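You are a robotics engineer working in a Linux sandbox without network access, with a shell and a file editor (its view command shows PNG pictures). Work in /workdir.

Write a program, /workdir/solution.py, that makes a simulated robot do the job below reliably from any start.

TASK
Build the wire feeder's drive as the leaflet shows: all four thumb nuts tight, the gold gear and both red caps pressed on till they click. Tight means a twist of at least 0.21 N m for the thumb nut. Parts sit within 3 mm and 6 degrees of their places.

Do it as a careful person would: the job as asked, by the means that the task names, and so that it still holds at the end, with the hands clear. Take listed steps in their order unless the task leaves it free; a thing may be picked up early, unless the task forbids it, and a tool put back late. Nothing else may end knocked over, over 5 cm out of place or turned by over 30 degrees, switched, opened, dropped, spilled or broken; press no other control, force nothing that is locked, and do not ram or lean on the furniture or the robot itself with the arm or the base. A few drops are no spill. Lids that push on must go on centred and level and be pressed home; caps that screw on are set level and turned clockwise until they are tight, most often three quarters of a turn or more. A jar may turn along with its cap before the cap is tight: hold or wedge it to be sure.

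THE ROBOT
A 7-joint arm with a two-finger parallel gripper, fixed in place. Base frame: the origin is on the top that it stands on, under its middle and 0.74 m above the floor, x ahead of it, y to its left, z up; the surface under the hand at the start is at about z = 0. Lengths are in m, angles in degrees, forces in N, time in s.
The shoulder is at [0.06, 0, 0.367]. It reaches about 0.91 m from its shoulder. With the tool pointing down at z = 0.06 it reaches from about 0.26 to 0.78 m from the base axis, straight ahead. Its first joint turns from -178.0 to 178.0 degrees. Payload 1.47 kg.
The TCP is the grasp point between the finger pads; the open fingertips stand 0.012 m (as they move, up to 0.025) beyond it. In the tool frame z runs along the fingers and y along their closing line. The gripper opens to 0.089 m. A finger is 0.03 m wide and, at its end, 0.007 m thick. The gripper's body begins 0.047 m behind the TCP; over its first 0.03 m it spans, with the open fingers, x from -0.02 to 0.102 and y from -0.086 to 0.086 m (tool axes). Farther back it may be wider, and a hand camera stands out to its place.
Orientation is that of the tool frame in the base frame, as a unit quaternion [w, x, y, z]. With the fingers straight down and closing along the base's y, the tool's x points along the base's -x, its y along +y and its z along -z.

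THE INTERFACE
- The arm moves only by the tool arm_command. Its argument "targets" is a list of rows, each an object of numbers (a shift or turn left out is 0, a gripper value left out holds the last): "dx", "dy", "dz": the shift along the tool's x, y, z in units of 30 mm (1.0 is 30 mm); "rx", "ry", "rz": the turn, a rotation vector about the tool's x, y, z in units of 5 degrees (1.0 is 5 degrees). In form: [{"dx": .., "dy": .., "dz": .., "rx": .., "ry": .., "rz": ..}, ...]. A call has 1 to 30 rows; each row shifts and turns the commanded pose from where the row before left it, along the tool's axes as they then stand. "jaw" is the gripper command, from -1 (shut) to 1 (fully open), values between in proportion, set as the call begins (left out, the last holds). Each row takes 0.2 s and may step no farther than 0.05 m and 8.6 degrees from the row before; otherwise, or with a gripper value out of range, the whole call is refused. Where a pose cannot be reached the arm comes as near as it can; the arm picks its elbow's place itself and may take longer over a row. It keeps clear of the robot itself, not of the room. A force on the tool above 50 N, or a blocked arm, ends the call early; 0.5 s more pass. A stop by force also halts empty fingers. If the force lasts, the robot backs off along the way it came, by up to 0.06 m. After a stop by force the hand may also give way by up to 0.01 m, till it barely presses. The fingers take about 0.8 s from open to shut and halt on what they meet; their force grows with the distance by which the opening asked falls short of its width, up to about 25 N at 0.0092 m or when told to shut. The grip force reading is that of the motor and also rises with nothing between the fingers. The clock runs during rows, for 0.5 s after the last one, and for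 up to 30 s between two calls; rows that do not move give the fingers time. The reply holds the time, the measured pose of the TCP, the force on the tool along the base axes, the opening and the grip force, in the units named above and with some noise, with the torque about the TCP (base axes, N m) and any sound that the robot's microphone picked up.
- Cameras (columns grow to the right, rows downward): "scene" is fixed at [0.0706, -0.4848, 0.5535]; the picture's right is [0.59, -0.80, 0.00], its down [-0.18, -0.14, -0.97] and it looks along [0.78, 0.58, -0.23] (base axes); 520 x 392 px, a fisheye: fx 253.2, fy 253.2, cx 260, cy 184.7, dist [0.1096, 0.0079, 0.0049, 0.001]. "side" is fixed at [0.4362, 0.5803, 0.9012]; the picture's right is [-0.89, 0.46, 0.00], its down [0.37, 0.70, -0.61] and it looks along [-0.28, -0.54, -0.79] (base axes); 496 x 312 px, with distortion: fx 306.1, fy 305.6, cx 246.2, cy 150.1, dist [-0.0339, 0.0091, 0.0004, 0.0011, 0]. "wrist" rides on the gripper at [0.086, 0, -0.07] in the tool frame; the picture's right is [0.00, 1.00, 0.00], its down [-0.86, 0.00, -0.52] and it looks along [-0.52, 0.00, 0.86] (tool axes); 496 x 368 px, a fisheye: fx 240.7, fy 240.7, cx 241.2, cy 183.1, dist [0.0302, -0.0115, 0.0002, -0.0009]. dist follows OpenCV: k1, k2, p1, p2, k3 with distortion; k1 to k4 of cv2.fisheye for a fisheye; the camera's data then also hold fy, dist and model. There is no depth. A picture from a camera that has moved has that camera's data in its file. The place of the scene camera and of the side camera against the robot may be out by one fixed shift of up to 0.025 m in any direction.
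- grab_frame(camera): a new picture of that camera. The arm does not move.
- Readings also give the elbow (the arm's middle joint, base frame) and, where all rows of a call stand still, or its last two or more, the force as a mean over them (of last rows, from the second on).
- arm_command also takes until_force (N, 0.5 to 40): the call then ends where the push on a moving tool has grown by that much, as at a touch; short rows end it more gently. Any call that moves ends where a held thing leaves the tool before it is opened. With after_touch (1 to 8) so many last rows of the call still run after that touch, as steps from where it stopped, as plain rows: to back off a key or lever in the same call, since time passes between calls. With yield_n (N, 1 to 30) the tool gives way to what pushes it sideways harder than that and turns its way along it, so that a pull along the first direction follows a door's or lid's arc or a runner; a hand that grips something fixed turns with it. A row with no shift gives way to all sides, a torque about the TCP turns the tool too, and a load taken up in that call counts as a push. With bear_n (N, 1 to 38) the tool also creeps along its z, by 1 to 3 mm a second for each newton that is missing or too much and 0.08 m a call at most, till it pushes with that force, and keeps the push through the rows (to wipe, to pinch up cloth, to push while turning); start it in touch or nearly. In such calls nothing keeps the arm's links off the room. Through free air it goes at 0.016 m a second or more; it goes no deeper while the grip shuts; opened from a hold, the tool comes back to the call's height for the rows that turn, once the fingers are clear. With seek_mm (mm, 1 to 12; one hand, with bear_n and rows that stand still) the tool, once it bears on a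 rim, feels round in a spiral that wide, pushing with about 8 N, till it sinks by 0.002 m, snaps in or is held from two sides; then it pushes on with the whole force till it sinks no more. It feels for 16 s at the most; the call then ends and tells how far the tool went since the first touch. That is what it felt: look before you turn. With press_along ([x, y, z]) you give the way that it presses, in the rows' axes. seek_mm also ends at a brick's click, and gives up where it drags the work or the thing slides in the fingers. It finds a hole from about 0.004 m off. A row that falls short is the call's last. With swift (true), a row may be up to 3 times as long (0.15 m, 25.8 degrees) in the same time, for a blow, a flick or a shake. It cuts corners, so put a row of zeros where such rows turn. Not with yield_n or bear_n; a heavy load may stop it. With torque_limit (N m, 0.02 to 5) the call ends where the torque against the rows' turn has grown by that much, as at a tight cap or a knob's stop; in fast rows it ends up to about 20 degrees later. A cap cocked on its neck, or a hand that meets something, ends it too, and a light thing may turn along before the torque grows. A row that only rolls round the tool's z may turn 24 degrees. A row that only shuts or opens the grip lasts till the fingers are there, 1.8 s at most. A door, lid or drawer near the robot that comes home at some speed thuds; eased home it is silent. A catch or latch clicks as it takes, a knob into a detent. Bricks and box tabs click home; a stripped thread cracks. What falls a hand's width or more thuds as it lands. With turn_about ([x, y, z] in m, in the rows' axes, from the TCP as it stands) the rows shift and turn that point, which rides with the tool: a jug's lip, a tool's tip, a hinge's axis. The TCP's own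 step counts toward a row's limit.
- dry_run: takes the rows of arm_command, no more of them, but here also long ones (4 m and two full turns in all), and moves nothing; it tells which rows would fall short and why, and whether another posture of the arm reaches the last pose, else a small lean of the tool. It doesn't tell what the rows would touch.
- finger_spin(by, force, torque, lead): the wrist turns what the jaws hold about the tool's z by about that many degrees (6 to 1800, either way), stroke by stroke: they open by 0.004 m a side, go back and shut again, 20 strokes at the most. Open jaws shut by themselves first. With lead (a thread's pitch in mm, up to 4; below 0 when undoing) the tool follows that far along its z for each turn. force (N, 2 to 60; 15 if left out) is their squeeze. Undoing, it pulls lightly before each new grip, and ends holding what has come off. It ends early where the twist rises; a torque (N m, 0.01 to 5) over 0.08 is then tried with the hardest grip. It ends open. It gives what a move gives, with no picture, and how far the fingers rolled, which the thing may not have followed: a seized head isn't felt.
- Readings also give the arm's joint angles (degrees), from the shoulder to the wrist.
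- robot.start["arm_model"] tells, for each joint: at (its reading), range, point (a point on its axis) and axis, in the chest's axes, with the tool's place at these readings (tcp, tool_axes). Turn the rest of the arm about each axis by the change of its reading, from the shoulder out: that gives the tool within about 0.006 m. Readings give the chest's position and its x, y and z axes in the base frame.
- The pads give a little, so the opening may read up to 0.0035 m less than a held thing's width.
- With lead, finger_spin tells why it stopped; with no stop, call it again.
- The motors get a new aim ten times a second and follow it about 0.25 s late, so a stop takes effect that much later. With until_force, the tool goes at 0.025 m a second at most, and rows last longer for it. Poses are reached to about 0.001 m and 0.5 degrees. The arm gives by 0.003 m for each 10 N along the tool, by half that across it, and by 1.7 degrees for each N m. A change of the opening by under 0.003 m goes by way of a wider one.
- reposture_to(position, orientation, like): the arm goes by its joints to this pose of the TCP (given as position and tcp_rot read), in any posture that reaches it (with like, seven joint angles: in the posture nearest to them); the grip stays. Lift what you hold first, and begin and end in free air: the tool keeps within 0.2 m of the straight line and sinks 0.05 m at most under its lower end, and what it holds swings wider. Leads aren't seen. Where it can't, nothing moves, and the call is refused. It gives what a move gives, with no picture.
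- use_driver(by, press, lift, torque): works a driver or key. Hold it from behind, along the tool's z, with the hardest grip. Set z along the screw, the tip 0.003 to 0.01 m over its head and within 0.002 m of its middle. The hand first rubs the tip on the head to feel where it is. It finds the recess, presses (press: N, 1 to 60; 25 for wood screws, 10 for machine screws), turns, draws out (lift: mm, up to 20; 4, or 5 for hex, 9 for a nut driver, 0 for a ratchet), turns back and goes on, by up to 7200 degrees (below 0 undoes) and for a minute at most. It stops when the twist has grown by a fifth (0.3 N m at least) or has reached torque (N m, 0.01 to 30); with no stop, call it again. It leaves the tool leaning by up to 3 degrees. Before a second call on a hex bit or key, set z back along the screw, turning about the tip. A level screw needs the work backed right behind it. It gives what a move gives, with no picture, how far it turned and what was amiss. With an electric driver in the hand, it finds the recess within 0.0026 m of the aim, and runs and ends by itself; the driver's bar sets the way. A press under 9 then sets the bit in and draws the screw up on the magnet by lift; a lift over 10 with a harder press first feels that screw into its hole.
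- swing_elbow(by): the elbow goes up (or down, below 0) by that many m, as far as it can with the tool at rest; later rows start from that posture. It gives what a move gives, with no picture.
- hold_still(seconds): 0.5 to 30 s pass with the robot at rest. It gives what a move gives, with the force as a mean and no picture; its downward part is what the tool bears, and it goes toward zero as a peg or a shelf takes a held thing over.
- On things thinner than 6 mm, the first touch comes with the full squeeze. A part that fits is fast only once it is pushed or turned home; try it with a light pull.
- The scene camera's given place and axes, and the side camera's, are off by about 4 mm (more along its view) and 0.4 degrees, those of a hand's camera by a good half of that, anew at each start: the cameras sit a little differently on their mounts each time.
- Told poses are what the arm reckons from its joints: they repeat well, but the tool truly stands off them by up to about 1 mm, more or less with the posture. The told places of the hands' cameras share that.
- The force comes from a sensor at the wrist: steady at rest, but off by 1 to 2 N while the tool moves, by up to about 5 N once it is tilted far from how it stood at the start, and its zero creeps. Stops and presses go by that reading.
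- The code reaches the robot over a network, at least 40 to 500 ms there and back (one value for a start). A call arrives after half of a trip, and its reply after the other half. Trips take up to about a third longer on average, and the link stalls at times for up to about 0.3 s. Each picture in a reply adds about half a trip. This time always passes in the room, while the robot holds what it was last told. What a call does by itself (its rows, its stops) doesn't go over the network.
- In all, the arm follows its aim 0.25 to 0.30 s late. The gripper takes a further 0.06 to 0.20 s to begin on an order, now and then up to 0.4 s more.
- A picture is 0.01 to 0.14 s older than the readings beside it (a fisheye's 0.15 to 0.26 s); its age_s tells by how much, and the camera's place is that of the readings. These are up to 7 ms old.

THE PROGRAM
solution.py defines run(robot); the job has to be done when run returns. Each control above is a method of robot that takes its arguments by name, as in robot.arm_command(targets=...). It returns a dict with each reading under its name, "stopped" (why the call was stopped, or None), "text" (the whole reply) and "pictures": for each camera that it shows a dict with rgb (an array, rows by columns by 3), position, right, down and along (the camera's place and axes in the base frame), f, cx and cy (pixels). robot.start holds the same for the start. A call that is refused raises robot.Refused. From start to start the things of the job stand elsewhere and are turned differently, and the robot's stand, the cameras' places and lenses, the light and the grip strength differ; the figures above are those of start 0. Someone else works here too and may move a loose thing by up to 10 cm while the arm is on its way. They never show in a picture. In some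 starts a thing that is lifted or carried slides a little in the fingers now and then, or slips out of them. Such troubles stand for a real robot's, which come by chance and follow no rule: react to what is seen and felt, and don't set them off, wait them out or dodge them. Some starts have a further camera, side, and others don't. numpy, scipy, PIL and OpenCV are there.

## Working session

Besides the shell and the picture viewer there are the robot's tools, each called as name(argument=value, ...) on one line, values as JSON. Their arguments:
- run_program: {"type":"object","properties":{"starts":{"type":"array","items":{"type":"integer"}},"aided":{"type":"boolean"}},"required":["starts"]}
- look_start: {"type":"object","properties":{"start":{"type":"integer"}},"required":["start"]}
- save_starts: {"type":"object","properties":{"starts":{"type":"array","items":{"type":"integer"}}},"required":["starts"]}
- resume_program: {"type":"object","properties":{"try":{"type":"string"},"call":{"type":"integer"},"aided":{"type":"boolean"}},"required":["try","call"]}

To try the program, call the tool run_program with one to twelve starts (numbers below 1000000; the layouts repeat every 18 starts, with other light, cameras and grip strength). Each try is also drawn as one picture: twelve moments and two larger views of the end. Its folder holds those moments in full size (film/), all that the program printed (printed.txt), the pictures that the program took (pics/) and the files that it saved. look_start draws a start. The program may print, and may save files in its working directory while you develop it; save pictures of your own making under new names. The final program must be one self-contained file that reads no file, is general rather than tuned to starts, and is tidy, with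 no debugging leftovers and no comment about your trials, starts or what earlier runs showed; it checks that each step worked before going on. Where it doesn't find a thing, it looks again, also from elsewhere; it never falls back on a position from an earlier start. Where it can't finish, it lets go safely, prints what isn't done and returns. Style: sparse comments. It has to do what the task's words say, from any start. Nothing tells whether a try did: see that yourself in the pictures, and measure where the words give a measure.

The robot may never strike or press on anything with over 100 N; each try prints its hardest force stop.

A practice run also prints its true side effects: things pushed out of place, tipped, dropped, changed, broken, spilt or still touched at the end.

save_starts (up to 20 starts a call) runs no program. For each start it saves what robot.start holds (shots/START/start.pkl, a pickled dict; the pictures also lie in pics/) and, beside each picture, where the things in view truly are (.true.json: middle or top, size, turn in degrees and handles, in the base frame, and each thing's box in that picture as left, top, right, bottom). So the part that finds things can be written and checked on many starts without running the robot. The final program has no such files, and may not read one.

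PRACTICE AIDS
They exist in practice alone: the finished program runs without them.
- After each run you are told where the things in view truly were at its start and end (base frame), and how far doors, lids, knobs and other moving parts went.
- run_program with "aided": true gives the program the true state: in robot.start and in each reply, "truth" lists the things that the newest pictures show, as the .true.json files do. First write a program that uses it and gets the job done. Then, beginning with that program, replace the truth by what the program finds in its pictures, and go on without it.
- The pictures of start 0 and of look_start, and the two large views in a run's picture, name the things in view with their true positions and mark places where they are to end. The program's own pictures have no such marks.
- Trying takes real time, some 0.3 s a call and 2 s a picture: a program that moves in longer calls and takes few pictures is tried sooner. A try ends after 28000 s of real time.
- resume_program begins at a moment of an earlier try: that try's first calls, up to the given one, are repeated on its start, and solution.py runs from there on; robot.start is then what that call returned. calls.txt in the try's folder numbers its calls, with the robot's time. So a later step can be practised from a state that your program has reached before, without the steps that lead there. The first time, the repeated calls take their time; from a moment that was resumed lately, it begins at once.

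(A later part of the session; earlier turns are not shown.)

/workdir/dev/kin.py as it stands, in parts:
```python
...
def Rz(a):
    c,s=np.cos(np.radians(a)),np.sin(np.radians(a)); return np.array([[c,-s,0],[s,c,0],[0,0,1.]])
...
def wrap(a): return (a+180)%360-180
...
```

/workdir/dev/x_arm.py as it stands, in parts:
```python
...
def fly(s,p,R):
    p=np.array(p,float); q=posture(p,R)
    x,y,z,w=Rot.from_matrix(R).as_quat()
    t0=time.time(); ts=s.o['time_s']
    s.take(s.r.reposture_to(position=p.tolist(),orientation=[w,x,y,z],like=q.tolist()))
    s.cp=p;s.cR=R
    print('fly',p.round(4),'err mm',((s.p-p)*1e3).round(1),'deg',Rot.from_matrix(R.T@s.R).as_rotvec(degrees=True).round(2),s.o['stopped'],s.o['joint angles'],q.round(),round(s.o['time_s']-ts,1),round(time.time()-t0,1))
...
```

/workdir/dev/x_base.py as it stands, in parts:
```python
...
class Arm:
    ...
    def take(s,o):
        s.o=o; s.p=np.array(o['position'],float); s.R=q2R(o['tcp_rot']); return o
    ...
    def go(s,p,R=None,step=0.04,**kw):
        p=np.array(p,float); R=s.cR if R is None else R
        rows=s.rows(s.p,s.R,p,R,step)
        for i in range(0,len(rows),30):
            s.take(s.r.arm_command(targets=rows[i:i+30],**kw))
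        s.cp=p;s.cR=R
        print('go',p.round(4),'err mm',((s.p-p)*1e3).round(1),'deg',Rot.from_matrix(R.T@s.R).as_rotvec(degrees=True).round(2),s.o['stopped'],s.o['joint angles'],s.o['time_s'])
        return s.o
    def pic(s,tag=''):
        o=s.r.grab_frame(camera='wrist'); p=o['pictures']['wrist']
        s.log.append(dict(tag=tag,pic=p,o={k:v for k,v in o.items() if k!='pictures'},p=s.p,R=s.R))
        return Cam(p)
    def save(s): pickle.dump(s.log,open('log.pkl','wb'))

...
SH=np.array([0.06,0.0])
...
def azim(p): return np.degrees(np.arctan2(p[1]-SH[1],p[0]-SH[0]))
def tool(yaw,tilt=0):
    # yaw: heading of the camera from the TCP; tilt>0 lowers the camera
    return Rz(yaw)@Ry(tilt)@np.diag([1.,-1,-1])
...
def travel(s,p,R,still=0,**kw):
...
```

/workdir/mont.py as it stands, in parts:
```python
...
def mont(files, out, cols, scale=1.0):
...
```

```bash
cd /workdir && cat dev/kin.py && cat dev/x_arm.py && cat dev/fit.py && cat mont.py
```

```text
import numpy as np
from scipy.spatial.transform import Rotation as Rot
def Rz(a):
    c,s=np.cos(np.radians(a)),np.sin(np.radians(a)); return np.array([[c,-s,0],[s,c,0],[0,0,1.]])
def Ry(a):
    c,s=np.cos(np.radians(a)),np.sin(np.radians(a)); return np.array([[c,0,s],[0,1.,0],[-s,0,c]])
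def wrap(a): return (a+180)%360-180
SHOULDER=np.array([0.06,0,0.367])
UPPER=np.array([0.0525,0,0.293]); FORE=np.array([-0.0775,0,0.3425]); HAND=np.array([-0.076,0,0.2468])
LIMITS=np.array([[-175,175],[-116,118],[-175,175],[-3,181],[-175,175],[-95,178],[-175,175.]])
def fk(q):
    R=Rz(q[0])@Ry(q[1])@Rz(q[2]); e=SHOULDER+R@UPPER
    R=R@Ry(q[3]); w=e+R@FORE
    R=R@Rz(q[4])@Ry(q[5]); p=w+R@HAND
    return p,R@Rz(q[6]+180),e,w
def atan(y,x): return np.degrees(np.arctan2(y,x))
def ik(p,R,step=5):
    out=[]
    a,b=np.linalg.norm(UPPER),np.linalg.norm(FORE)
    for q7 in np.arange(-170,171,step):
        R6=R@Rz(-q7-180); w=p-R6@HAND-SHOULDER
        c=(w@w-a*a-b*b)/(2*a*b)
        if abs(c)>=1: continue
        q4=np.degrees(np.arccos(c))+atan(UPPER[0],UPPER[2])-atan(FORE[0],FORE[2])
        v=Ry(-q4)@UPPER+FORE; u=R6.T@w
        s=-u[1]/v[0]
        if abs(s)>=1: continue
        for q5 in (np.degrees(np.arcsin(s)),wrap(180-np.degrees(np.arcsin(s)))):
            t=Rz(-q5)@v
            q6=wrap(atan(t[0],t[2])-atan(u[0],u[2]))
            R3=R6@Ry(-q6)@Rz(-q5)@Ry(-q4)
            q1,q2,q3=atan(R3[1,2],R3[0,2]),np.degrees(np.arccos(R3[2,2])),atan(R3[2,1],-R3[2,0])
            out+=[[q1,q2,q3,q4,q5,q6,q7],[wrap(q1+180),-q2,wrap(q3+180),q4,q5,q6,q7]]
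    out=np.array(out).reshape(-1,7)
    return out[((out>LIMITS[:,0])&(out<LIMITS[:,1])).all(1)]

def jac_min(q):
    p,R,_,_=fk(q); J=[]
    for i in range(7):
        d=np.array(q,float); d[i]+=0.5
        p2,R2,_,_=fk(d); J.append(np.r_[(p2-p)/0.2,Rot.from_matrix(R2@R.T).as_rotvec()]/np.radians(0.5))
    return np.linalg.svd(np.array(J),compute_uv=False)[-1]
def posture(p,R):
    Q=ik(np.array(p,float),R)
    if not len(Q): return None
    m=np.minimum(Q-LIMITS[:,0],LIMITS[:,1]-Q)
    cost=(np.maximum(0,1-m/[40,30,40,15,35,30,50])**2).sum(1)*10+(wrap(Q[:,0]-azim(p))/40)**2+(Q[:,2]/40)**2+(Q[:,4]/150)**2
    return Q[cost.argmin()]
def fly(s,p,R):
    p=np.array(p,float); q=posture(p,R)
    x,y,z,w=Rot.from_matrix(R).as_quat()
    t0=time.time(); ts=s.o['time_s']
    s.take(s.r.reposture_to(position=p.tolist(),orientation=[w,x,y,z],like=q.tolist()))
    s.cp=p;s.cR=R
    print('fly',p.round(4),'err mm',((s.p-p)*1e3).round(1),'deg',Rot.from_matrix(R.T@s.R).as_rotvec(degrees=True).round(2),s.o['stopped'],s.o['joint angles'],q.round(),round(s.o['time_s']-ts,1),round(time.time()-t0,1))
Arm.fly=fly
import sys,glob,copy; sys.path.insert(0,'dev'); sys.path.insert(0,'.')
from x_base import *
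from mont import mont
from scipy.optimize import least_squares
np.set_printoptions(suppress=True,precision=2,linewidth=200)
def corr(c,x):
    d=copy.copy(c); d.p=c.p+c.R@(x[:3]*1e-3); d.R=c.R@Rot.from_rotvec(x[3:6],degrees=True).as_matrix(); return d
def seg(a,b,n,m=0.1):
    a,b=np.array(a,float),np.array(b,float); t=np.linspace(m,1-m,n)[:,None]
    return np.hstack([a+(b-a)*t,np.tile((b-a)/np.linalg.norm(b-a),(n,1))])
def rect(u0,u1,v0,v1,z,n,m=0.12):
    C=[(u0,v0,z),(u1,v0,z),(u1,v1,z),(u0,v1,z)]
    return np.vstack([seg(C[i],C[(i+1)%4],n,m) for i in range(4)])
def circ(u,v,z,r,n=24,a0=0,a1=360):
    a=np.radians(np.linspace(a0,a1,n,endpoint=False)); return np.c_[u+r*np.cos(a),v+r*np.sin(a),z+0*a,-np.sin(a),np.cos(a),0*a]
def sides(u,v,z0,z1,r,eye,n=6):
    d=eye[:2]-[u,v]; a=np.arctan2(d[1],d[0]); b=np.arccos(min(1,r/np.linalg.norm(d)))
    return np.vstack([seg((u+r*np.cos(a+s*b),v+r*np.sin(a+s*b),z0),(u+r*np.cos(a+s*b),v+r*np.sin(a+s*b),z1),n) for s in (1,-1)])
def find(c,P,T,rng,gam=1.0):
    uv=c.proj(P); t=c.proj(P+T*1e-4)-uv; t/=np.linalg.norm(t,axis=1,keepdims=True); n=np.c_[-t[:,1],t[:,0]]
    s=np.arange(-rng-1,rng+1.01,0.25)
    img=(c.rgb/255.)**gam*255
    prof=cv2.remap(cv2.GaussianBlur(img.astype(np.float32),(0,0),0.6),(uv[:,None]+n[:,None]*s[None,:,None]).astype(np.float32),None,cv2.INTER_LINEAR)
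    g=np.linalg.norm(prof[:,4:]-prof[:,:-4],axis=2); s=s[2:-2]
    g=cv2.GaussianBlur(g,(7,1),1.5)
    k=g[:,1:-1].argmax(1)+1; i=np.arange(len(k)); a,b,d=g[i,k-1],g[i,k],g[i,k+1]
    off=s[k]+0.25*0.5*(a-d)/np.minimum(a-2*b+d,-1e-6)
    ok=(b>=a)&(b>=d)&(b>6)&(uv[:,1]>4)&(uv[:,1]<330)&(np.linalg.norm(uv-c.c,axis=1)<235)&~((uv[:,1]>220)&(abs(uv[:,0]-242)>78))
    return uv+n*np.clip(off,-rng,rng)[:,None],n,ok
def fit(cams,model,x0,free,rngs=(6,3,2,1.5,1.5),gam=1.0,prior=None):
    x=dict(x0)
    def ev(x):
        cs=[corr(c,np.array([x[k] for k in 'cx cy cz ca cb cc'.split()])) for c in cams]
        out=[]
        for c in cs:
            R=Rz(x['yaw']); o=np.array([x['x'],x['y'],x['z']])
            E=model(x,(c.p*1e3-o)@R)
            out.append((c,(E[:,:3]@R.T+o)*1e-3,E[:,3:]@R.T))
        return out
    for rng in rngs:
        F=[find(c,P,T,rng,gam) for c,P,T in ev(x)]
        def res(v,split=False):
            y={**x,**dict(zip(free,v))}
            r=[((c.proj(P)-f[0])*f[1]).sum(1)[f[2]] for (c,P,T),f in zip(ev(y),F)]
            return r if split else np.concatenate(r+[0.01*(v-[x0[k] for k in free])])
        r=least_squares(res,[x[k] for k in free],loss='cauchy',f_scale=rng/6)
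        x.update(zip(free,r.x))
    print('mad',np.array([np.median(abs(v)) for v in res(r.x,True)]))
    print({k:round(float(x[k]),2) for k in free})
    return x,ev(x)
def plate(x,eye):
    E=[rect(-x['W'],x['W'],x['v0'],x['v1'],0,30,0.03),rect(-x['mw'],x['mw'],-x['ph'],x['ph'],0,6)]
    for s in (1,-1):
        E.append(rect(s*x['pu']-x['pw'],s*x['pu']+x['pw'],-x['ph'],x['ph'],0,6))
    if 'ru' in x:
      for s in (1,-1):
        E+=[sides(s*x['ru'],x['rv'],0,24,x['rr'],eye),sides(s*x['au'],x['av'],0,16,x['ar'],eye),sides(s*x['s1u'],x['s1v'],0,7,x['sr'],eye,3),sides(s*x['s2u'],x['s2v'],0,7,x['sr'],eye,3)]
        E+=[circ(s*x['ru'],x['rv'],x['rh'],x['tr'],12),circ(s*x['au'],x['av'],x['ah'],x['tr'],12)]
      E+=[sides(0,x['dv'],0,16,x['dr'],eye),circ(0,x['dv'],x['dh'],x['dtr'],12)]
    return np.vstack(E)
C0=dict(cx=0,cy=0,cz=0,ca=0,cb=0,cc=0)
import sys, cv2, numpy as np
def mont(files, out, cols, scale=1.0):
    ims=[cv2.imread(f) if isinstance(f,str) else f for f in files]
    ims=[cv2.resize(i,None,fx=scale,fy=scale,interpolation=cv2.INTER_CUBIC if scale>1 else cv2.INTER_AREA) for i in ims]
    h=max(i.shape[0] for i in ims); w=max(i.shape[1] for i in ims)
    rows=(len(ims)+cols-1)//cols
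    M=np.zeros((rows*h,cols*w,3),np.uint8)
    for k,i in enumerate(ims):
        M[k//cols*h:k//cols*h+i.shape[0],k%cols*w:k%cols*w+i.shape[1]]=i
    cv2.imwrite(out,M)
if __name__=='__main__':
    mont(sys.argv[4:],sys.argv[1],int(sys.argv[2]),float(sys.argv[3]))
```

View /workdir/start0/pics/000_side.png

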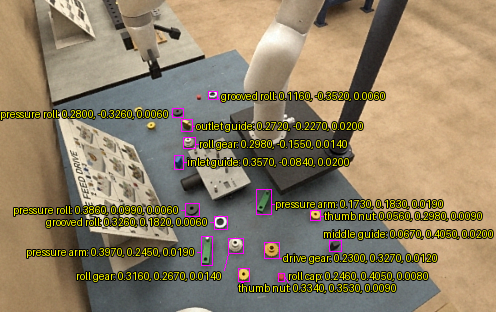

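```bash
cd /workdir && python3 -c "
import pickle
L=pickle.load(open('runs/006_start5/log.pkl','rb'))
for t in L[2]['o']['truth']: print(t)
print(L[2]['pic'].keys())
print({k:v for k,v in L[2]['pic'].items() if k!='rgb'})
import cv2
from mont import mont
mont([l['pic']['rgb'][...,::-1] for l in L],'pics/a.png',3,1.2)
"; cat solution.py | tail -40
```

```text
{'name': 'inlet guide', 'centre': [-0.013, 0.65, 0.02], 'size': [0.036, 0.014, 0.04], 'yaw': 115.0, 'tilt': 0, 'foot_top_z': [0.0, 0.04]}
{'name': 'middle guide', 'centre': [0.363, 0.505, 0.02], 'size': [0.02, 0.014, 0.04], 'yaw': -160.0, 'tilt': 0, 'foot_top_z': [0.0, 0.04]}
{'name': 'outlet guide', 'centre': [0.364, 0.31, 0.02], 'size': [0.036, 0.014, 0.04], 'yaw': 59.0, 'tilt': 0, 'foot_top_z': [0.0, 0.04]}
{'name': 'roll gear', 'centre': [0.093, 0.458, 0.014], 'size': [0.04, 0.04, 0.028], 'yaw': 91.0, 'tilt': 0, 'foot_top_z': [0.0, 0.028]}
{'name': 'grooved roll', 'centre': [0.205, 0.668, 0.006], 'size': [0.039, 0.039, 0.012], 'yaw': 66.0, 'tilt': 0, 'foot_top_z': [0.0, 0.012]}
{'name': 'pressure arm', 'centre': [0.403, 0.675, 0.019], 'size': [0.074, 0.02, 0.038], 'yaw': -1.0, 'tilt': 0, 'foot_top_z': [0.0, 0.038]}
{'name': 'pressure roll', 'centre': [0.201, 0.741, 0.006], 'size': [0.039, 0.039, 0.012], 'yaw': -97.0, 'tilt': 0, 'foot_top_z': [0.0, 0.012]}
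{'name': 'roll gear', 'centre': [0.203, 0.094, 0.014], 'size': [0.04, 0.04, 0.028], 'yaw': 46.0, 'tilt': 0, 'foot_top_z': [0.0, 0.028]}
{'name': 'grooved roll', 'centre': [0.243, -0.029, 0.006], 'size': [0.039, 0.039, 0.012], 'yaw': 57.0, 'tilt': 0, 'foot_top_z': [0.0, 0.012]}
{'name': 'pressure arm', 'centre': [0.237, 0.252, 0.019], 'size': [0.074, 0.02, 0.038], 'yaw': -122.0, 'tilt': 0, 'foot_top_z': [0.0, 0.038]}
{'name': 'pressure roll', 'centre': [0.34, 0.189, 0.006], 'size': [0.039, 0.039, 0.012], 'yaw': -84.0, 'tilt': 0, 'foot_top_z': [0.0, 0.012]}
{'name': 'drive gear', 'centre': [0.422, 0.322, 0.012], 'size': [0.04, 0.04, 0.024], 'yaw': 48.0, 'tilt': 0, 'foot_top_z': [0.0, 0.024]}
{'name': 'roll cap', 'centre': [0.177, 0.562, 0.008], 'size': [0.018, 0.018, 0.015], 'yaw': -8.0, 'tilt': 0, 'foot_top_z': [0.0, 0.015]}
{'name': 'thumb nut', 'centre': [0.368, 0.56, 0.009], 'size': [0.029, 0.029, 0.017], 'yaw': -85.0, 'tilt': 0, 'foot_top_z': [0.0, 0.017]}
{'name': 'thumb nut', 'centre': [0.315, 0.756, 0.009], 'size': [0.029, 0.029, 0.017], 'yaw': 32.0, 'tilt': 0, 'foot_top_z': [0.0, 0.017]}
{'name': 'roll cap', 'centre': [0.475, 0.138, 0.008], 'size': [0.018, 0.018, 0.015], 'yaw': -113.0, 'tilt': 0, 'foot_top_z': [0.0, 0.015]}
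dict_keys(['position', 'right', 'down', 'along', 'f', 'cx', 'cy', 'fy', 'dist', 'model', 'age_s', 'rgb'])
{'position': array([5.016e-01, 1.000e-04, 5.131e-01]), 'right': array([-3.0e-04, -1.0e+00, -2.4e-03]), 'down': array([-9.986e-01,  2.000e-04,  5.160e-02]), 'along': array([-0.0516,  0.0023, -0.9986]), 'f': 240.7, 'cx': 241.2, 'cy': 183.1, 'fy': 240.7, 'dist': array([ 0.0302, -0.0115,  0.0002, -0.0009]), 'model': 'fisheye', 'age_s': 0.207}
    a=Arm(robot)
    t0=time.time()
    T=robot.start['truth']
    import io,contextlib
    buf=io.StringIO()
    def look(P,R,tag,t=None,up=0.08):
        P=np.array(P,float)
        try:
            if posture(P,R) is None or posture(P+[0,0,up],R) is None: return
            a.fly(P+[0,0,up],R)
        except robot.Refused as e:
            print('refused',e); return
        if up: a.go(P)
        a.pic(tag); a.log[-1]['t']=t
        if up: a.go(P+[0,0,up])
    with contextlib.redirect_stdout(buf):
        c=np.array([0.258,0.418,0])
        for yaw in (-60,0,60,120,180):
            look(c+[0,0,0.16]-Rz(yaw)@[0.03,0,0],tool(yaw),'plate',up=0)
        for yaw,dx,dy in ((180,-0.0,0),(90,0,0.05),(0,0.02,0.05),(0,0.02,-0.05),(-80,0,-0.05)):
            look(c+[dx,dy,0.112],tool(yaw,25),'plate',up=0.04)
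        o=np.array([0.503,0.40,0]); up=np.array([0.15,0.006,0.285]); up/=np.linalg.norm(up); lat=np.array([-0.04,1,0]); lat/=np.linalg.norm(lat)
        n=np.cross(up,lat); R=down(2,25)
        for u in [-0.155,-0.05,0.05,0.155]:
            look(o+up*0.05+lat*u+n*0.145-R@CAM,R,'leaf',up=0.03)
        a.go(a.p+[-0.1,0,0.08])
        seen=set()
        for t in sorted(T,key=lambda t:-azim(t['centre'])):
            if t['name'] in seen: continue
            p=np.array(t['centre'])
            if not 0.28<np.linalg.norm(p[:2]-SH)<0.69: continue
            seen.add(t['name']); p[2]=0
            az=azim(p); far=np.linalg.norm(p[:2]-SH)>0.55
            y1=az+(60 if far else 90)
            if 'guide' in t['name'] or 'arm' in t['name']:
                y1=min([t['yaw']+90,t['yaw']-90],key=lambda y:abs(wrap(y-180-(az if far else 0))))
            for yaw,tilt,off,z in [(az+(30 if far else 100),5,0.075,0.06),(y1,30,0.055,0.062),(az+170,20,0.06,0.06)]:
                look(p+[0,0,z]-Rz(yaw)@[off,0,0],tool(yaw,tilt),t['name'],t)
    a.save(); open('out.txt','w').write(buf.getvalue())
    print(time.time()-t0)
```

View /workdir/pics/a.png

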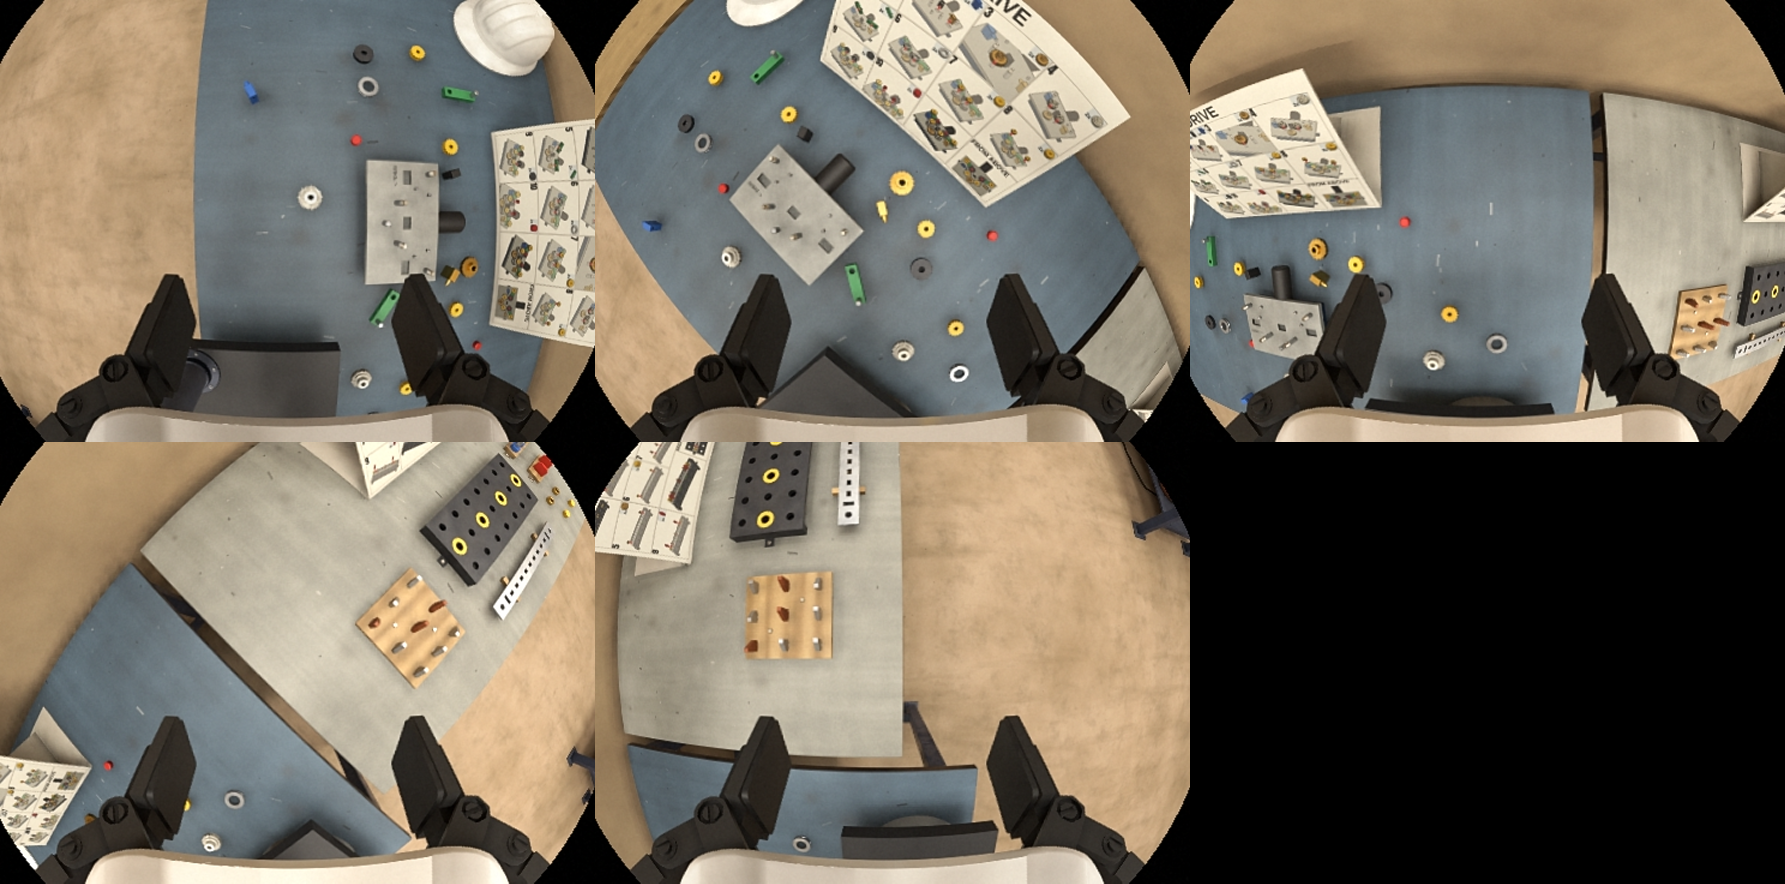

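```bash
cd /workdir && cat > dev/m1.py <<'EOF'

def tipd(g): return 0.012+np.sqrt(0.055**2-(0.035465-(0.0888-g)/2)**2)-0.042039
def jaw(g): return float(g/0.0888*2-1)
def run(robot):
    import io,contextlib
    a=Arm(robot); F=open('out.txt','w')
    def say(*x): print(*x,file=F,flush=True)
    def st(tag):
        o=a.o; t=o['text']
        say('  ',tag,(a.p*1e3).round(1),'F',o['force'],'T',o['wrist_torque'],'gap',o['finger_gap'],o['gripper_force'],'|',o['stopped'],'|',{k:v for k,v in o.items() if k not in('position','tcp_rot','force','wrist_torque','finger_gap','gripper_force','joint angles','elbow','stopped','text','pictures','truth','chest position','chest axes')})
    def rel(dz,n=1,**kw):
        a.take(robot.arm_command(targets=[dict(dz=dz/30/n)]*n,**kw))
    O=np.array([0.2575,0.4153,0.046]); PY=-90
    def pl(u,v,z): return O+Rz(PY)@np.array([u,v,z])*1e-3
    # name, near, width, tip height, grasp offset along part x, place u,v,z, place yaw of part (None round), closing dir in plate, drop
    J=[('outlet guide',(.364,.31),14,24,6,(78,0,-10),0,90,10),
       ('middle guide',(.363,.505),14,24,0,(0,0,-10),0,90,10),
       ('inlet guide',(-.013,.65),14,24,-6,(-78,0,-10),0,90,10),
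       ('drive gear',(.422,.322),20,13.5,0,(0,-41.3,0),None,90,20),
       ('roll gear',(.093,.458),22,17.5,0,(-34,-20,0),None,90,42),
       ('roll gear',(.203,.094),22,17.5,0,(34,-20,0),None,90,42),
       ('pressure arm',(.237,.252),20,4,-18,(84-8*.928,40-8*.371,0),-158.2,-68.2,30),
       ('grooved roll',(.205,.668),39,2,0,(-34,-20,16),None,90,26),
       ('thumb nut',(.368,.56),29,6,0,(-34,-20,28),None,90,14),
       ('thumb nut',(.39,.23),29,6,0,(84,40,16),None,90,14),
       ('pressure roll',(.34,.189),39,2,0,(33.9,19.9,16),None,0,22),
       ('roll cap',(.475,.138),18,4,0,(33.9,19.9,28),None,0,10)]
    with contextlib.redirect_stdout(F):
      a.go(a.p+[0,0,0.1])
      for name,near,w,th,off,pv,pyaw,cdir,drop in J:
        if np.linalg.norm(np.array(near)-SH)<0.23: continue
        say('=====',name)
        az=azim(near)
        a.fly([*(SH+(np.array(near)-SH)*0.8),0.2],tool(az))
        a.pic('look '+name)
        T=a.log[-1]['o']['truth']
        t=min([t for t in T if t['name']==name],key=lambda t:np.linalg.norm(np.array(t['centre'][:2])-near))
        say(t)
        g=np.array([*t['centre'][:2],0])+Rz(t['yaw'])@[off*1e-3,0,0]
        w*=1e-3; P=pl(*pv)
        opts=[]
        for py in (PY+cdir+90,PY+cdir-90):
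            for gy in ([az+d for d in (0,30,-30,60,-60,90)] if pyaw is None else [py+t['yaw']-(PY+pyaw)]):
                cl=min(np.linalg.norm(g[:2]+s*(Rz(gy)@[0,w/2+0.012,0])[:2]-o['centre'][:2]) for o in T if o is not t for s in(1,-1))
                opts.append((max(abs(wrap(azim(P)-py)),abs(wrap(az-gy)))+1e4*max(0,0.05-cl),py,gy))
        _,py,gy=min(opts)
        h=th*1e-3+tipd(w)
        dx=0
        if name=='pressure roll': dx=0.006*np.sign(np.cos(np.radians(py-(PY+90))))
        g=g+Rz(gy)@[dx,0,0]; P=P+Rz(py)@[dx,0,0]
        a.fly(g+[0,0,0.13],tool(gy))
        a.go(g+[0,0,0.07]); a.pic('pre '+name); a.log[-1]['t']=t
        rel(0,3,jaw=jaw(w+0.012)); st('open')
        a.go(g+[0,0,h],step=0.02,until_force=8); st('down')
        rel(0,1,jaw=-1); st('shut')
        rel(-110,3); st('lift')
        a.pic('lift '+name)
        top=P+[0,0,h+drop*1e-3]
        a.fly([*P[:2],0.11+h],tool(py))
        rel((0.11+h-top[2])*1e3-6,3); st('hover')
        a.pic('hover '+name); say([x for x in a.log[-1]['o']['truth'] if x['name']==name and x['centre'][2]>0.04],'goal z',P[2]+h,'top',top[2])
        if name=='thumb nut':
            rel(12,3,until_force=4); st('touch')
            a.take(robot.arm_command(targets=[dict(dz=0)]*3,bear_n=6)); st('bear')
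            for k in range(6):
                a.take(robot.finger_spin(by=1800,force=20,torque=0.3,lead=1.25)); st('spin'); say(a.o['text'][:400] if k==0 else '')
                if a.o['stopped']: break
        else:
            rel(drop+8,8,until_force=5); st('touch')
            if a.p[2]>P[2]+h+0.006:
                a.take(robot.arm_command(targets=[dict(dz=0)]*3,bear_n=10,seek_mm=3)); st('seek')
            a.take(robot.arm_command(targets=[dict(dz=0)]*6,bear_n=22 if name in('drive gear','roll cap') else 6)); st('bear')
            rel(0,2,jaw=jaw(w+0.007)); st('release')
        rel(-70,3); st('up')
        rel(0,1,jaw=1)
        a.pic('after '+name); say([x for x in a.log[-1]['o']['truth'] if x['name']==name and x['centre'][2]>0.04])
        a.save()
EOF
cat dev/x_base.py dev/kin.py dev/x_arm.py dev/m1.py > solution.py; python3 -c "
import json,glob
for f in glob.glob('shots/5/pics/*.true.json'):
    for t in json.load(open(f)) if isinstance(json.load(open(f)),list) else json.load(open(f))['things']:
        if 'nut' in t['name']: print(f[-22:],t['centre'])
"
```

```text
cs/000_wrist.true.json [0.368, 0.56, 0.009]
cs/000_wrist.true.json [0.315, 0.756, 0.009]
ics/000_side.true.json [0.368, 0.56, 0.009]
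ics/000_side.true.json [0.315, 0.756, 0.009]
cs/000_scene.true.json [0.368, 0.56, 0.009]
cs/000_scene.true.json [0.315, 0.756, 0.009]
```

run_program(starts=[5], aided=true)

```text
start 5: the program crashed; ended at 81 s after 51 calls; force stops 0; side effects: feed inlet is still touched; picture: runs/010_start5/film.png
truly, at the start (base frame, m): inlet guide middle [-0.013, 0.65, 0.02], turned 115.0 degrees; middle guide middle [0.363, 0.505, 0.02], turned -160.0 degrees; outlet guide middle [0.364, 0.31, 0.02], turned 59.0 degrees; roll gear middle [0.093, 0.458, 0.014], turned 91.0 degrees; grooved roll middle [0.205, 0.668, 0.006], turned 66.0 degrees; pressure arm middle [0.403, 0.675, 0.019], turned -1.0 degrees; pressure roll middle [0.201, 0.741, 0.006], turned -97.0 degrees; roll gear middle [0.203, 0.094, 0.014], turned 46.0 degrees; grooved roll middle [0.243, -0.029, 0.006], turned 57.0 degrees; pressure arm middle [0.237, 0.252, 0.019], turned -122.0 degrees; pressure roll middle [0.34, 0.189, 0.006], turned -84.0 degrees; drive gear middle [0.422, 0.322, 0.012], turned 48.0 degrees; roll cap middle [0.177, 0.562, 0.008], turned -8.0 degrees; thumb nut middle [0.368, 0.56, 0.009], turned -85.0 degrees; thumb nut middle [0.315, 0.756, 0.009], turned 32.0 degrees; roll cap middle [0.475, 0.138, 0.008], turned -113.0 degrees
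truly, at the end (base frame, m): inlet guide middle [-0.012, 0.65, 0.13], turned 115.0 degrees; middle guide middle [0.258, 0.415, 0.058], turned -90.0 degrees; outlet guide middle [0.258, 0.343, 0.058], turned -90.0 degrees; roll gear middle [0.093, 0.458, 0.014], turned 91.0 degrees; grooved roll middle [0.205, 0.668, 0.006], turned 66.0 degrees; pressure arm middle [0.403, 0.675, 0.019], turned -1.0 degrees; pressure roll middle [0.201, 0.741, 0.006], turned -97.0 degrees; roll gear middle [0.203, 0.094, 0.014], turned 46.0 degrees; grooved roll middle [0.243, -0.029, 0.006], turned 57.0 degrees; pressure arm middle [0.237, 0.252, 0.019], turned -122.0 degrees; pressure roll middle [0.34, 0.189, 0.006], turned -84.0 degrees; drive gear middle [0.422, 0.322, 0.012], turned 48.0 degrees; roll cap middle [0.177, 0.562, 0.008], turned -8.0 degrees; thumb nut middle [0.368, 0.56, 0.009], turned -85.0 degrees; thumb nut middle [0.315, 0.756, 0.009], turned 32.0 degrees; thumb nut middle [0.396, 0.236, 0.009], turned -160.0 degrees
Traceback (most recent call last):
  File "solution.py", line 227, in run
    a.fly([*P[:2],0.11+h],tool(py))
    ~~~~~^^^^^^^^^^^^^^^^^^^^^^^^^^
  File "solution.py", line 165, in fly
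    s.take(s.r.reposture_to(position=p.tolist(),orientation=[w,x,y,z],like=q.tolist()))
           ~~~~~~~~~~~~~~~~^^^^^^^^^^^^^^^^^^^^^^^^^^^^^^^^^^^^^^^^^^^^^^^^^^^^^^^^^^^
Refused: it found no way there; nothing moved
```

```bash
cd /workdir && cat runs/010_start5/out.txt | cut -c1-260
```

```text
go [0.2315 0.3981 0.4596] err mm [-0.2 -0.3 -0.9] deg [0. 0. 0.] None [59.4, -8.6, 6.6, 104.6, 1.0, 83.9, -114.3] 1.4
===== outlet guide
fly [0.3032 0.248  0.2   ] err mm [0.1 0.3 0.1] deg [-0.17 -0.19  0.02] None [42.5, -10.8, 3.1, 151.8, 0.8, 39.1, -0.5] [ 46. -11.   0. 152.   0.  39.   0.] 3.3 1.7
{'name': 'outlet guide', 'centre': [0.364, 0.31, 0.02], 'size': [0.036, 0.014, 0.04], 'yaw': 59.0, 'tilt': 0, 'foot_top_z': [0.0, 0.04]}
fly [0.3671 0.3151 0.13  ] err mm [ 0.1  0.9 -0.1] deg [ 0.13 -0.46  0.02] None [48.0, 15.4, -2.1, 134.6, 1.1, 30.4, -14.0] [ 50.  15.  -5. 135.   2.  30. -15.] 2.1 0.8
go [0.3671 0.3151 0.07  ] err mm [ 1.  -0.6  0.3] deg [-0.03  0.51  0.02] None [46.9, 24.8, -1.1, 134.9, 1.6, 19.8, -14.6] 8.1
   open [367.4 314.2  70.1] F [0.0, 0.0, 0.1] T [0.0, -0.01, 0.0] gap 0.0258 0.0 | None | {'time_s': 10.8, 'mean force': [0.07, -0.04, 0.02], "joints allow a turn about the tool's z of": [230.0, -210.0]}
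go [0.3671 0.3151 0.0489] err mm [-0.4  0.1  0.1] deg [-0.2  -0.11  0.02] None [47.3, 28.7, -1.3, 133.7, 1.3, 17.7, -14.0] 12.5
   down [366.7 315.2  49. ] F [0.0, 0.1, 0.3] T [-0.01, 0.0, 0.0] gap 0.0258 0.1 | None | {'time_s': 12.5, "joints allow a turn about the tool's z of": [230.0, -210.0]}
   shut [366.7 315.3  48.7] F [0.0, 0.0, 0.3] T [-0.01, -0.02, 0.0] gap 0.0139 23.7 | None | {'time_s': 13.8, 'mean force': [-0.05, 0.01, 0.32], "joints allow a turn about the tool's z of": [230.0, -210.0]}
   lift [366.8 315.5 158.6] F [-0.2, -0.2, -1.0] T [0.04, -0.02, 0.0] gap 0.0139 23.8 | None | {'time_s': 15.4, "joints allow a turn about the tool's z of": [230.0, -170.0]}
fly [0.2575 0.3373 0.1589] err mm [-0.5  0.1 -0.3] deg [-0.    0.16 -0.16] None [64.4, 3.3, -4.6, 145.1, 0.4, 31.6, 149.4] [ 55.   3.   4. 145.  -0.  32. 150.] 4.7 4.2
   hover [257.8 337.8 101.4] F [-0.1, -0.3, -0.8] T [0.04, -0.01, 0.0] gap 0.0139 24.2 | None | {'time_s': 21.6, "joints allow a turn about the tool's z of": [70.0, -360.0]}
[{'name': 'outlet guide', 'centre': [0.258, 0.343, 0.072], 'size': [0.036, 0.014, 0.04], 'yaw': -90.0, 'tilt': 0, 'foot_top_z': [0.052, 0.092]}] goal z 0.08492695105153736 top 0.09492695105153735
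   touch [257.5 337.4  86.7] F [0.2, -0.3, 0.5] T [0.02, 0.04, 0.0] gap 0.0139 24.3 | stopped in row 8: the force on the tool changed by as much as was asked; the commanded pose now lies on the row's line, as far along as the tool got | {'time_s': 24.7, "joint
   bear [257.6 337.5  86.7] F [-0.8, -1.8, 5.5] T [-0.01, 0.06, -0.01] gap 0.0139 23.3 | None | {'time_s': 26.9, 'mean force': [-0.75, -1.65, 4.72], "joints allow a turn about the tool's z of": [70.0, -360.0]}
   release [257.6 337.4  86.6] F [0.0, -0.2, 0.2] T [0.03, -0.01, 0.0] gap 0.0218 0.1 | None | {'time_s': 28.7, 'mean force': [-0.06, -0.21, 0.33], "joints allow a turn about the tool's z of": [70.0, -360.0]}
   up [257.2 336.7 155.1] F [-0.1, -0.1, 0.2] T [0.02, -0.01, -0.01] gap 0.0218 0.1 | None | {'time_s': 30.2, "joints allow a turn about the tool's z of": [20.0, -320.0]}
[{'name': 'outlet guide', 'centre': [0.258, 0.343, 0.058], 'size': [0.036, 0.014, 0.04], 'yaw': -90.0, 'tilt': 0, 'foot_top_z': [0.038, 0.078]}]
===== middle guide
fly [0.3024 0.404  0.2   ] err mm [0.5 0.2 0. ] deg [ 0.   0.  -0.2] None [55.3, 10.7, 3.7, 126.5, -1.0, 42.8, 0.5] [ 59.  11.  -0. 127.   0.  43.   0.] 4.5 2.0
{'name': 'middle guide', 'centre': [0.363, 0.505, 0.02], 'size': [0.02, 0.014, 0.04], 'yaw': -160.0, 'tilt': 0, 'foot_top_z': [0.0, 0.04]}
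fly [0.363 0.505 0.13 ] err mm [ 0.7 -0.4 -0.3] deg [-0.02  0.11  0.08] None [57.0, 37.2, 2.3, 98.8, -2.1, 44.0, 40.4] [58. 37.  2. 99. -2. 44. 40.] 2.4 1.2
go [0.363 0.505 0.07 ] err mm [-0.4  0.4  0.9] deg [-0.02  0.11 -0.04] None [57.2, 44.2, 2.2, 98.1, -2.5, 37.7, 40.8] 40.4
   open [362.6 505.3  71. ] F [0.0, -0.2, 0.0] T [0.03, 0.0, -0.01] gap 0.0255 0.1 | None | {'time_s': 43.1, 'mean force': [0.0, -0.22, 0.04], "joints allow a turn about the tool's z of": [170.0, -250.0]}
go [0.363  0.505  0.0489] err mm [-0.8  0.3 -0.2] deg [-0.02  0.11  0.08] None [57.2, 47.0, 2.1, 97.4, -2.7, 35.6, 40.9] 44.9
   down [362.2 505.3  48.7] F [-0.1, -0.3, 0.3] T [0.05, -0.01, 0.0] gap 0.0255 0.1 | None | {'time_s': 44.9, "joints allow a turn about the tool's z of": [170.0, -250.0]}
   shut [362.6 505.   48.5] F [0.0, 0.0, 0.1] T [0.0, 0.0, 0.0] gap 0.0139 24.0 | None | {'time_s': 46.3, 'mean force': [0.07, -0.03, 0.18], "joints allow a turn about the tool's z of": [170.0, -250.0]}
   lift [362.8 505.4 158.6] F [-0.1, -0.5, 0.0] T [0.08, -0.01, 0.0] gap 0.0139 24.0 | None | {'time_s': 47.9, "joints allow a turn about the tool's z of": [170.0, -240.0]}
fly [0.2575 0.4153 0.1589] err mm [-0.7 -0.2  0.1] deg [0.   0.16 0.16] None [61.7, 13.8, 2.9, 130.7, -1.0, 35.5, -24.4] [ 63.  14.   1. 130.  -1.  36. -25.] 2.8 2.7
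   hover [257.7 415.7 101. ] F [0.1, -0.1, 0.3] T [0.02, 0.01, 0.0] gap 0.0139 23.7 | None | {'time_s': 52.2, "joints allow a turn about the tool's z of": [240.0, -190.0]}
[{'name': 'middle guide', 'centre': [0.257, 0.416, 0.072], 'size': [0.02, 0.014, 0.04], 'yaw': -90.0, 'tilt': 1, 'foot_top_z': [0.052, 0.092]}] goal z 0.08492695105153736 top 0.09492695105153735
   touch [257.4 415.2  93.7] F [0.0, -0.3, 0.4] T [0.01, -0.01, 0.0] gap 0.0139 23.9 | stopped in row 5: the force on the tool changed by as much as was asked; the commanded pose now lies on the row's line, as far along as the tool got | {'time_s': 54.7, "join
   seek [257.1 414.5  86.6] F [0.3, -0.1, 1.0] T [0.0, 0.0, 0.0] gap 0.0139 23.9 | stopped in row 3: it sank and bears again, or is held from two sides; the commanded pose is now the measured one | {'time_s': 57.8, 'mean force': [-0.17, -1.95, 6.89], "joints a
   bear [257.4 415.2  86.3] F [-0.6, -2.1, 5.2] T [-0.05, 0.06, -0.01] gap 0.0139 24.1 | None | {'time_s': 59.9, 'mean force': [-0.61, -1.89, 5.18], "joints allow a turn about the tool's z of": [240.0, -190.0]}
   release [257.3 415.1  86.4] F [0.1, -0.1, 0.1] T [0.03, 0.02, -0.01] gap 0.0211 0.1 | None | {'time_s': 62.0, 'mean force': [0.1, -0.18, 0.22], "joints allow a turn about the tool's z of": [240.0, -190.0]}
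   up [256.3 414.4 153.3] F [0.2, -0.2, -0.2] T [0.03, 0.03, -0.01] gap 0.0211 0.0 | None | {'time_s': 63.5, "joints allow a turn about the tool's z of": [240.0, -160.0]}
[{'name': 'middle guide', 'centre': [0.258, 0.415, 0.058], 'size': [0.02, 0.014, 0.04], 'yaw': -90.0, 'tilt': 0, 'foot_top_z': [0.038, 0.078]}]
===== inlet guide
fly [0.0016 0.52   0.2   ] err mm [-0.1  0.3  0. ] deg [-0.08 -0.09 -0.08] None [94.3, 19.3, 2.3, 114.2, -1.1, 46.6, 0.8] [ 96.  19.  -0. 114.   0.  46.   0.] 2.3 1.2
{'name': 'inlet guide', 'centre': [-0.013, 0.65, 0.02], 'size': [0.036, 0.014, 0.04], 'yaw': 115.0, 'tilt': 0, 'foot_top_z': [0.0, 0.04]}
fly [-0.0105  0.6446  0.13  ] err mm [0.2 0.3 0.4] deg [-0.16 -0.04 -0.07] None [97.6, 48.2, -1.8, 79.1, 1.6, 52.7, -19.7] [ 98.  48.  -2.  79.   2.  53. -20.] 2.4 1.3
go [-0.0105  0.6446  0.07  ] err mm [-0.2 -0.8 -0.6] deg [-0.16 -0.04 -0.  ] None [97.1, 54.5, -1.1, 78.7, 1.2, 46.7, -19.4] 71.2
   open [-11.1 643.8  69.4] F [0.0, 0.0, 0.0] T [0.01, 0.0, -0.01] gap 0.0255 0.0 | None | {'time_s': 74.2, 'mean force': [-0.07, -0.14, 0.07], "joints allow a turn about the tool's z of": [220.0, -180.0]}
go [-0.0105  0.6446  0.0489] err mm [0.4 0.3 0.2] deg [0.22 0.13 0.41] None [96.8, 57.2, -0.9, 77.5, 1.2, 45.3, -19.2] 76.0
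   down [-10.1 644.9  49.1] F [0.1, -0.3, 0.3] T [0.05, 0.01, 0.0] gap 0.0255 0.0 | None | {'time_s': 76.0, "joints allow a turn about the tool's z of": [220.0, -180.0]}
   shut [-10.1 644.8  49.2] F [0.0, -0.3, 0.1] T [0.05, -0.01, -0.01] gap 0.0139 23.4 | None | {'time_s': 77.5, 'mean force': [-0.03, -0.29, 0.12], "joints allow a turn about the tool's z of": [220.0, -180.0]}
   lift [ -9.8 645.  159.3] F [0.1, -0.4, 0.0] T [0.06, 0.02, -0.01] gap 0.0139 24.0 | None | {'time_s': 79.7, "joints allow a turn about the tool's z of": [220.0, -180.0]}
```

```bash
cd /workdir && python3 - <<'EOF'
s=open('dev/m1.py').read()
s=s.replace("(78,0,-10),0,90,10","(78,0,-8),0,90,8").replace("(0,0,-10),0,90,10","(0,0,-8),0,90,8").replace("(-78,0,-10),0,90,10","(-78,0,-8),0,90,8")
s=s.replace("a.fly(","fl(").replace("    def rel(","    def fl(p,R):\n        a.cp=a.p.copy(); a.travel(p,R)\n    def rel(")
s=s.replace("'chest axes')","'chest axes',\"joints allow a turn about the tool's z of\")")
open('dev/m1.py','w').write(s)
EOF
cat dev/x_base.py dev/kin.py dev/x_arm.py dev/m1.py > solution.py
```

```text
(no output)
```

run_program(starts=[5], aided=true)

```text
start 5: the program ran to its end; ended at 523 s after 216 calls; force stops 0; side effects: none; picture: runs/011_start5/film.png
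truly, at the start (base frame, m): inlet guide middle [-0.013, 0.65, 0.02], turned 115.0 degrees; middle guide middle [0.363, 0.505, 0.02], turned -160.0 degrees; outlet guide middle [0.364, 0.31, 0.02], turned 59.0 degrees; roll gear middle [0.093, 0.458, 0.014], turned 91.0 degrees; grooved roll middle [0.205, 0.668, 0.006], turned 66.0 degrees; pressure arm middle [0.403, 0.675, 0.019], turned -1.0 degrees; pressure roll middle [0.201, 0.741, 0.006], turned -97.0 degrees; roll gear middle [0.203, 0.094, 0.014], turned 46.0 degrees; grooved roll middle [0.243, -0.029, 0.006], turned 57.0 degrees; pressure arm middle [0.237, 0.252, 0.019], turned -122.0 degrees; pressure roll middle [0.34, 0.189, 0.006], turned -84.0 degrees; drive gear middle [0.422, 0.322, 0.012], turned 48.0 degrees; roll cap middle [0.177, 0.562, 0.008], turned -8.0 degrees; thumb nut middle [0.368, 0.56, 0.009], turned -85.0 degrees; thumb nut middle [0.315, 0.756, 0.009], turned 32.0 degrees; roll cap middle [0.475, 0.138, 0.008], turned -113.0 degrees
truly, at the end (base frame, m): inlet guide middle [0.258, 0.487, 0.058], turned -90.0 degrees; middle guide middle [0.258, 0.415, 0.058], turned -90.0 degrees; outlet guide middle [0.258, 0.343, 0.058], turned -90.0 degrees; roll gear middle [0.238, 0.449, 0.06], turned 95.0 degrees; grooved roll middle [0.238, 0.449, 0.068], turned 78.0 degrees; pressure arm middle [0.403, 0.675, 0.019], turned -1.0 degrees; pressure roll middle [0.201, 0.741, 0.006], turned -97.0 degrees; roll gear middle [0.203, 0.094, 0.014], turned 46.0 degrees; grooved roll middle [0.243, -0.029, 0.006], turned 57.0 degrees; pressure arm middle [0.289, 0.355, 0.065], turned 110.0 degrees; pressure roll middle [0.279, 0.382, 0.068], turned -86.0 degrees; drive gear middle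 [0.216, 0.415, 0.058], turned 97.0 degrees; roll cap middle [0.177, 0.562, 0.008], turned -8.0 degrees; thumb nut middle [0.238, 0.449, 0.083], turned -75.0 degrees; thumb nut middle [0.315, 0.756, 0.009], turned 32.0 degrees; roll cap middle [0.279, 0.382, 0.082], turned -73.0 degrees
```

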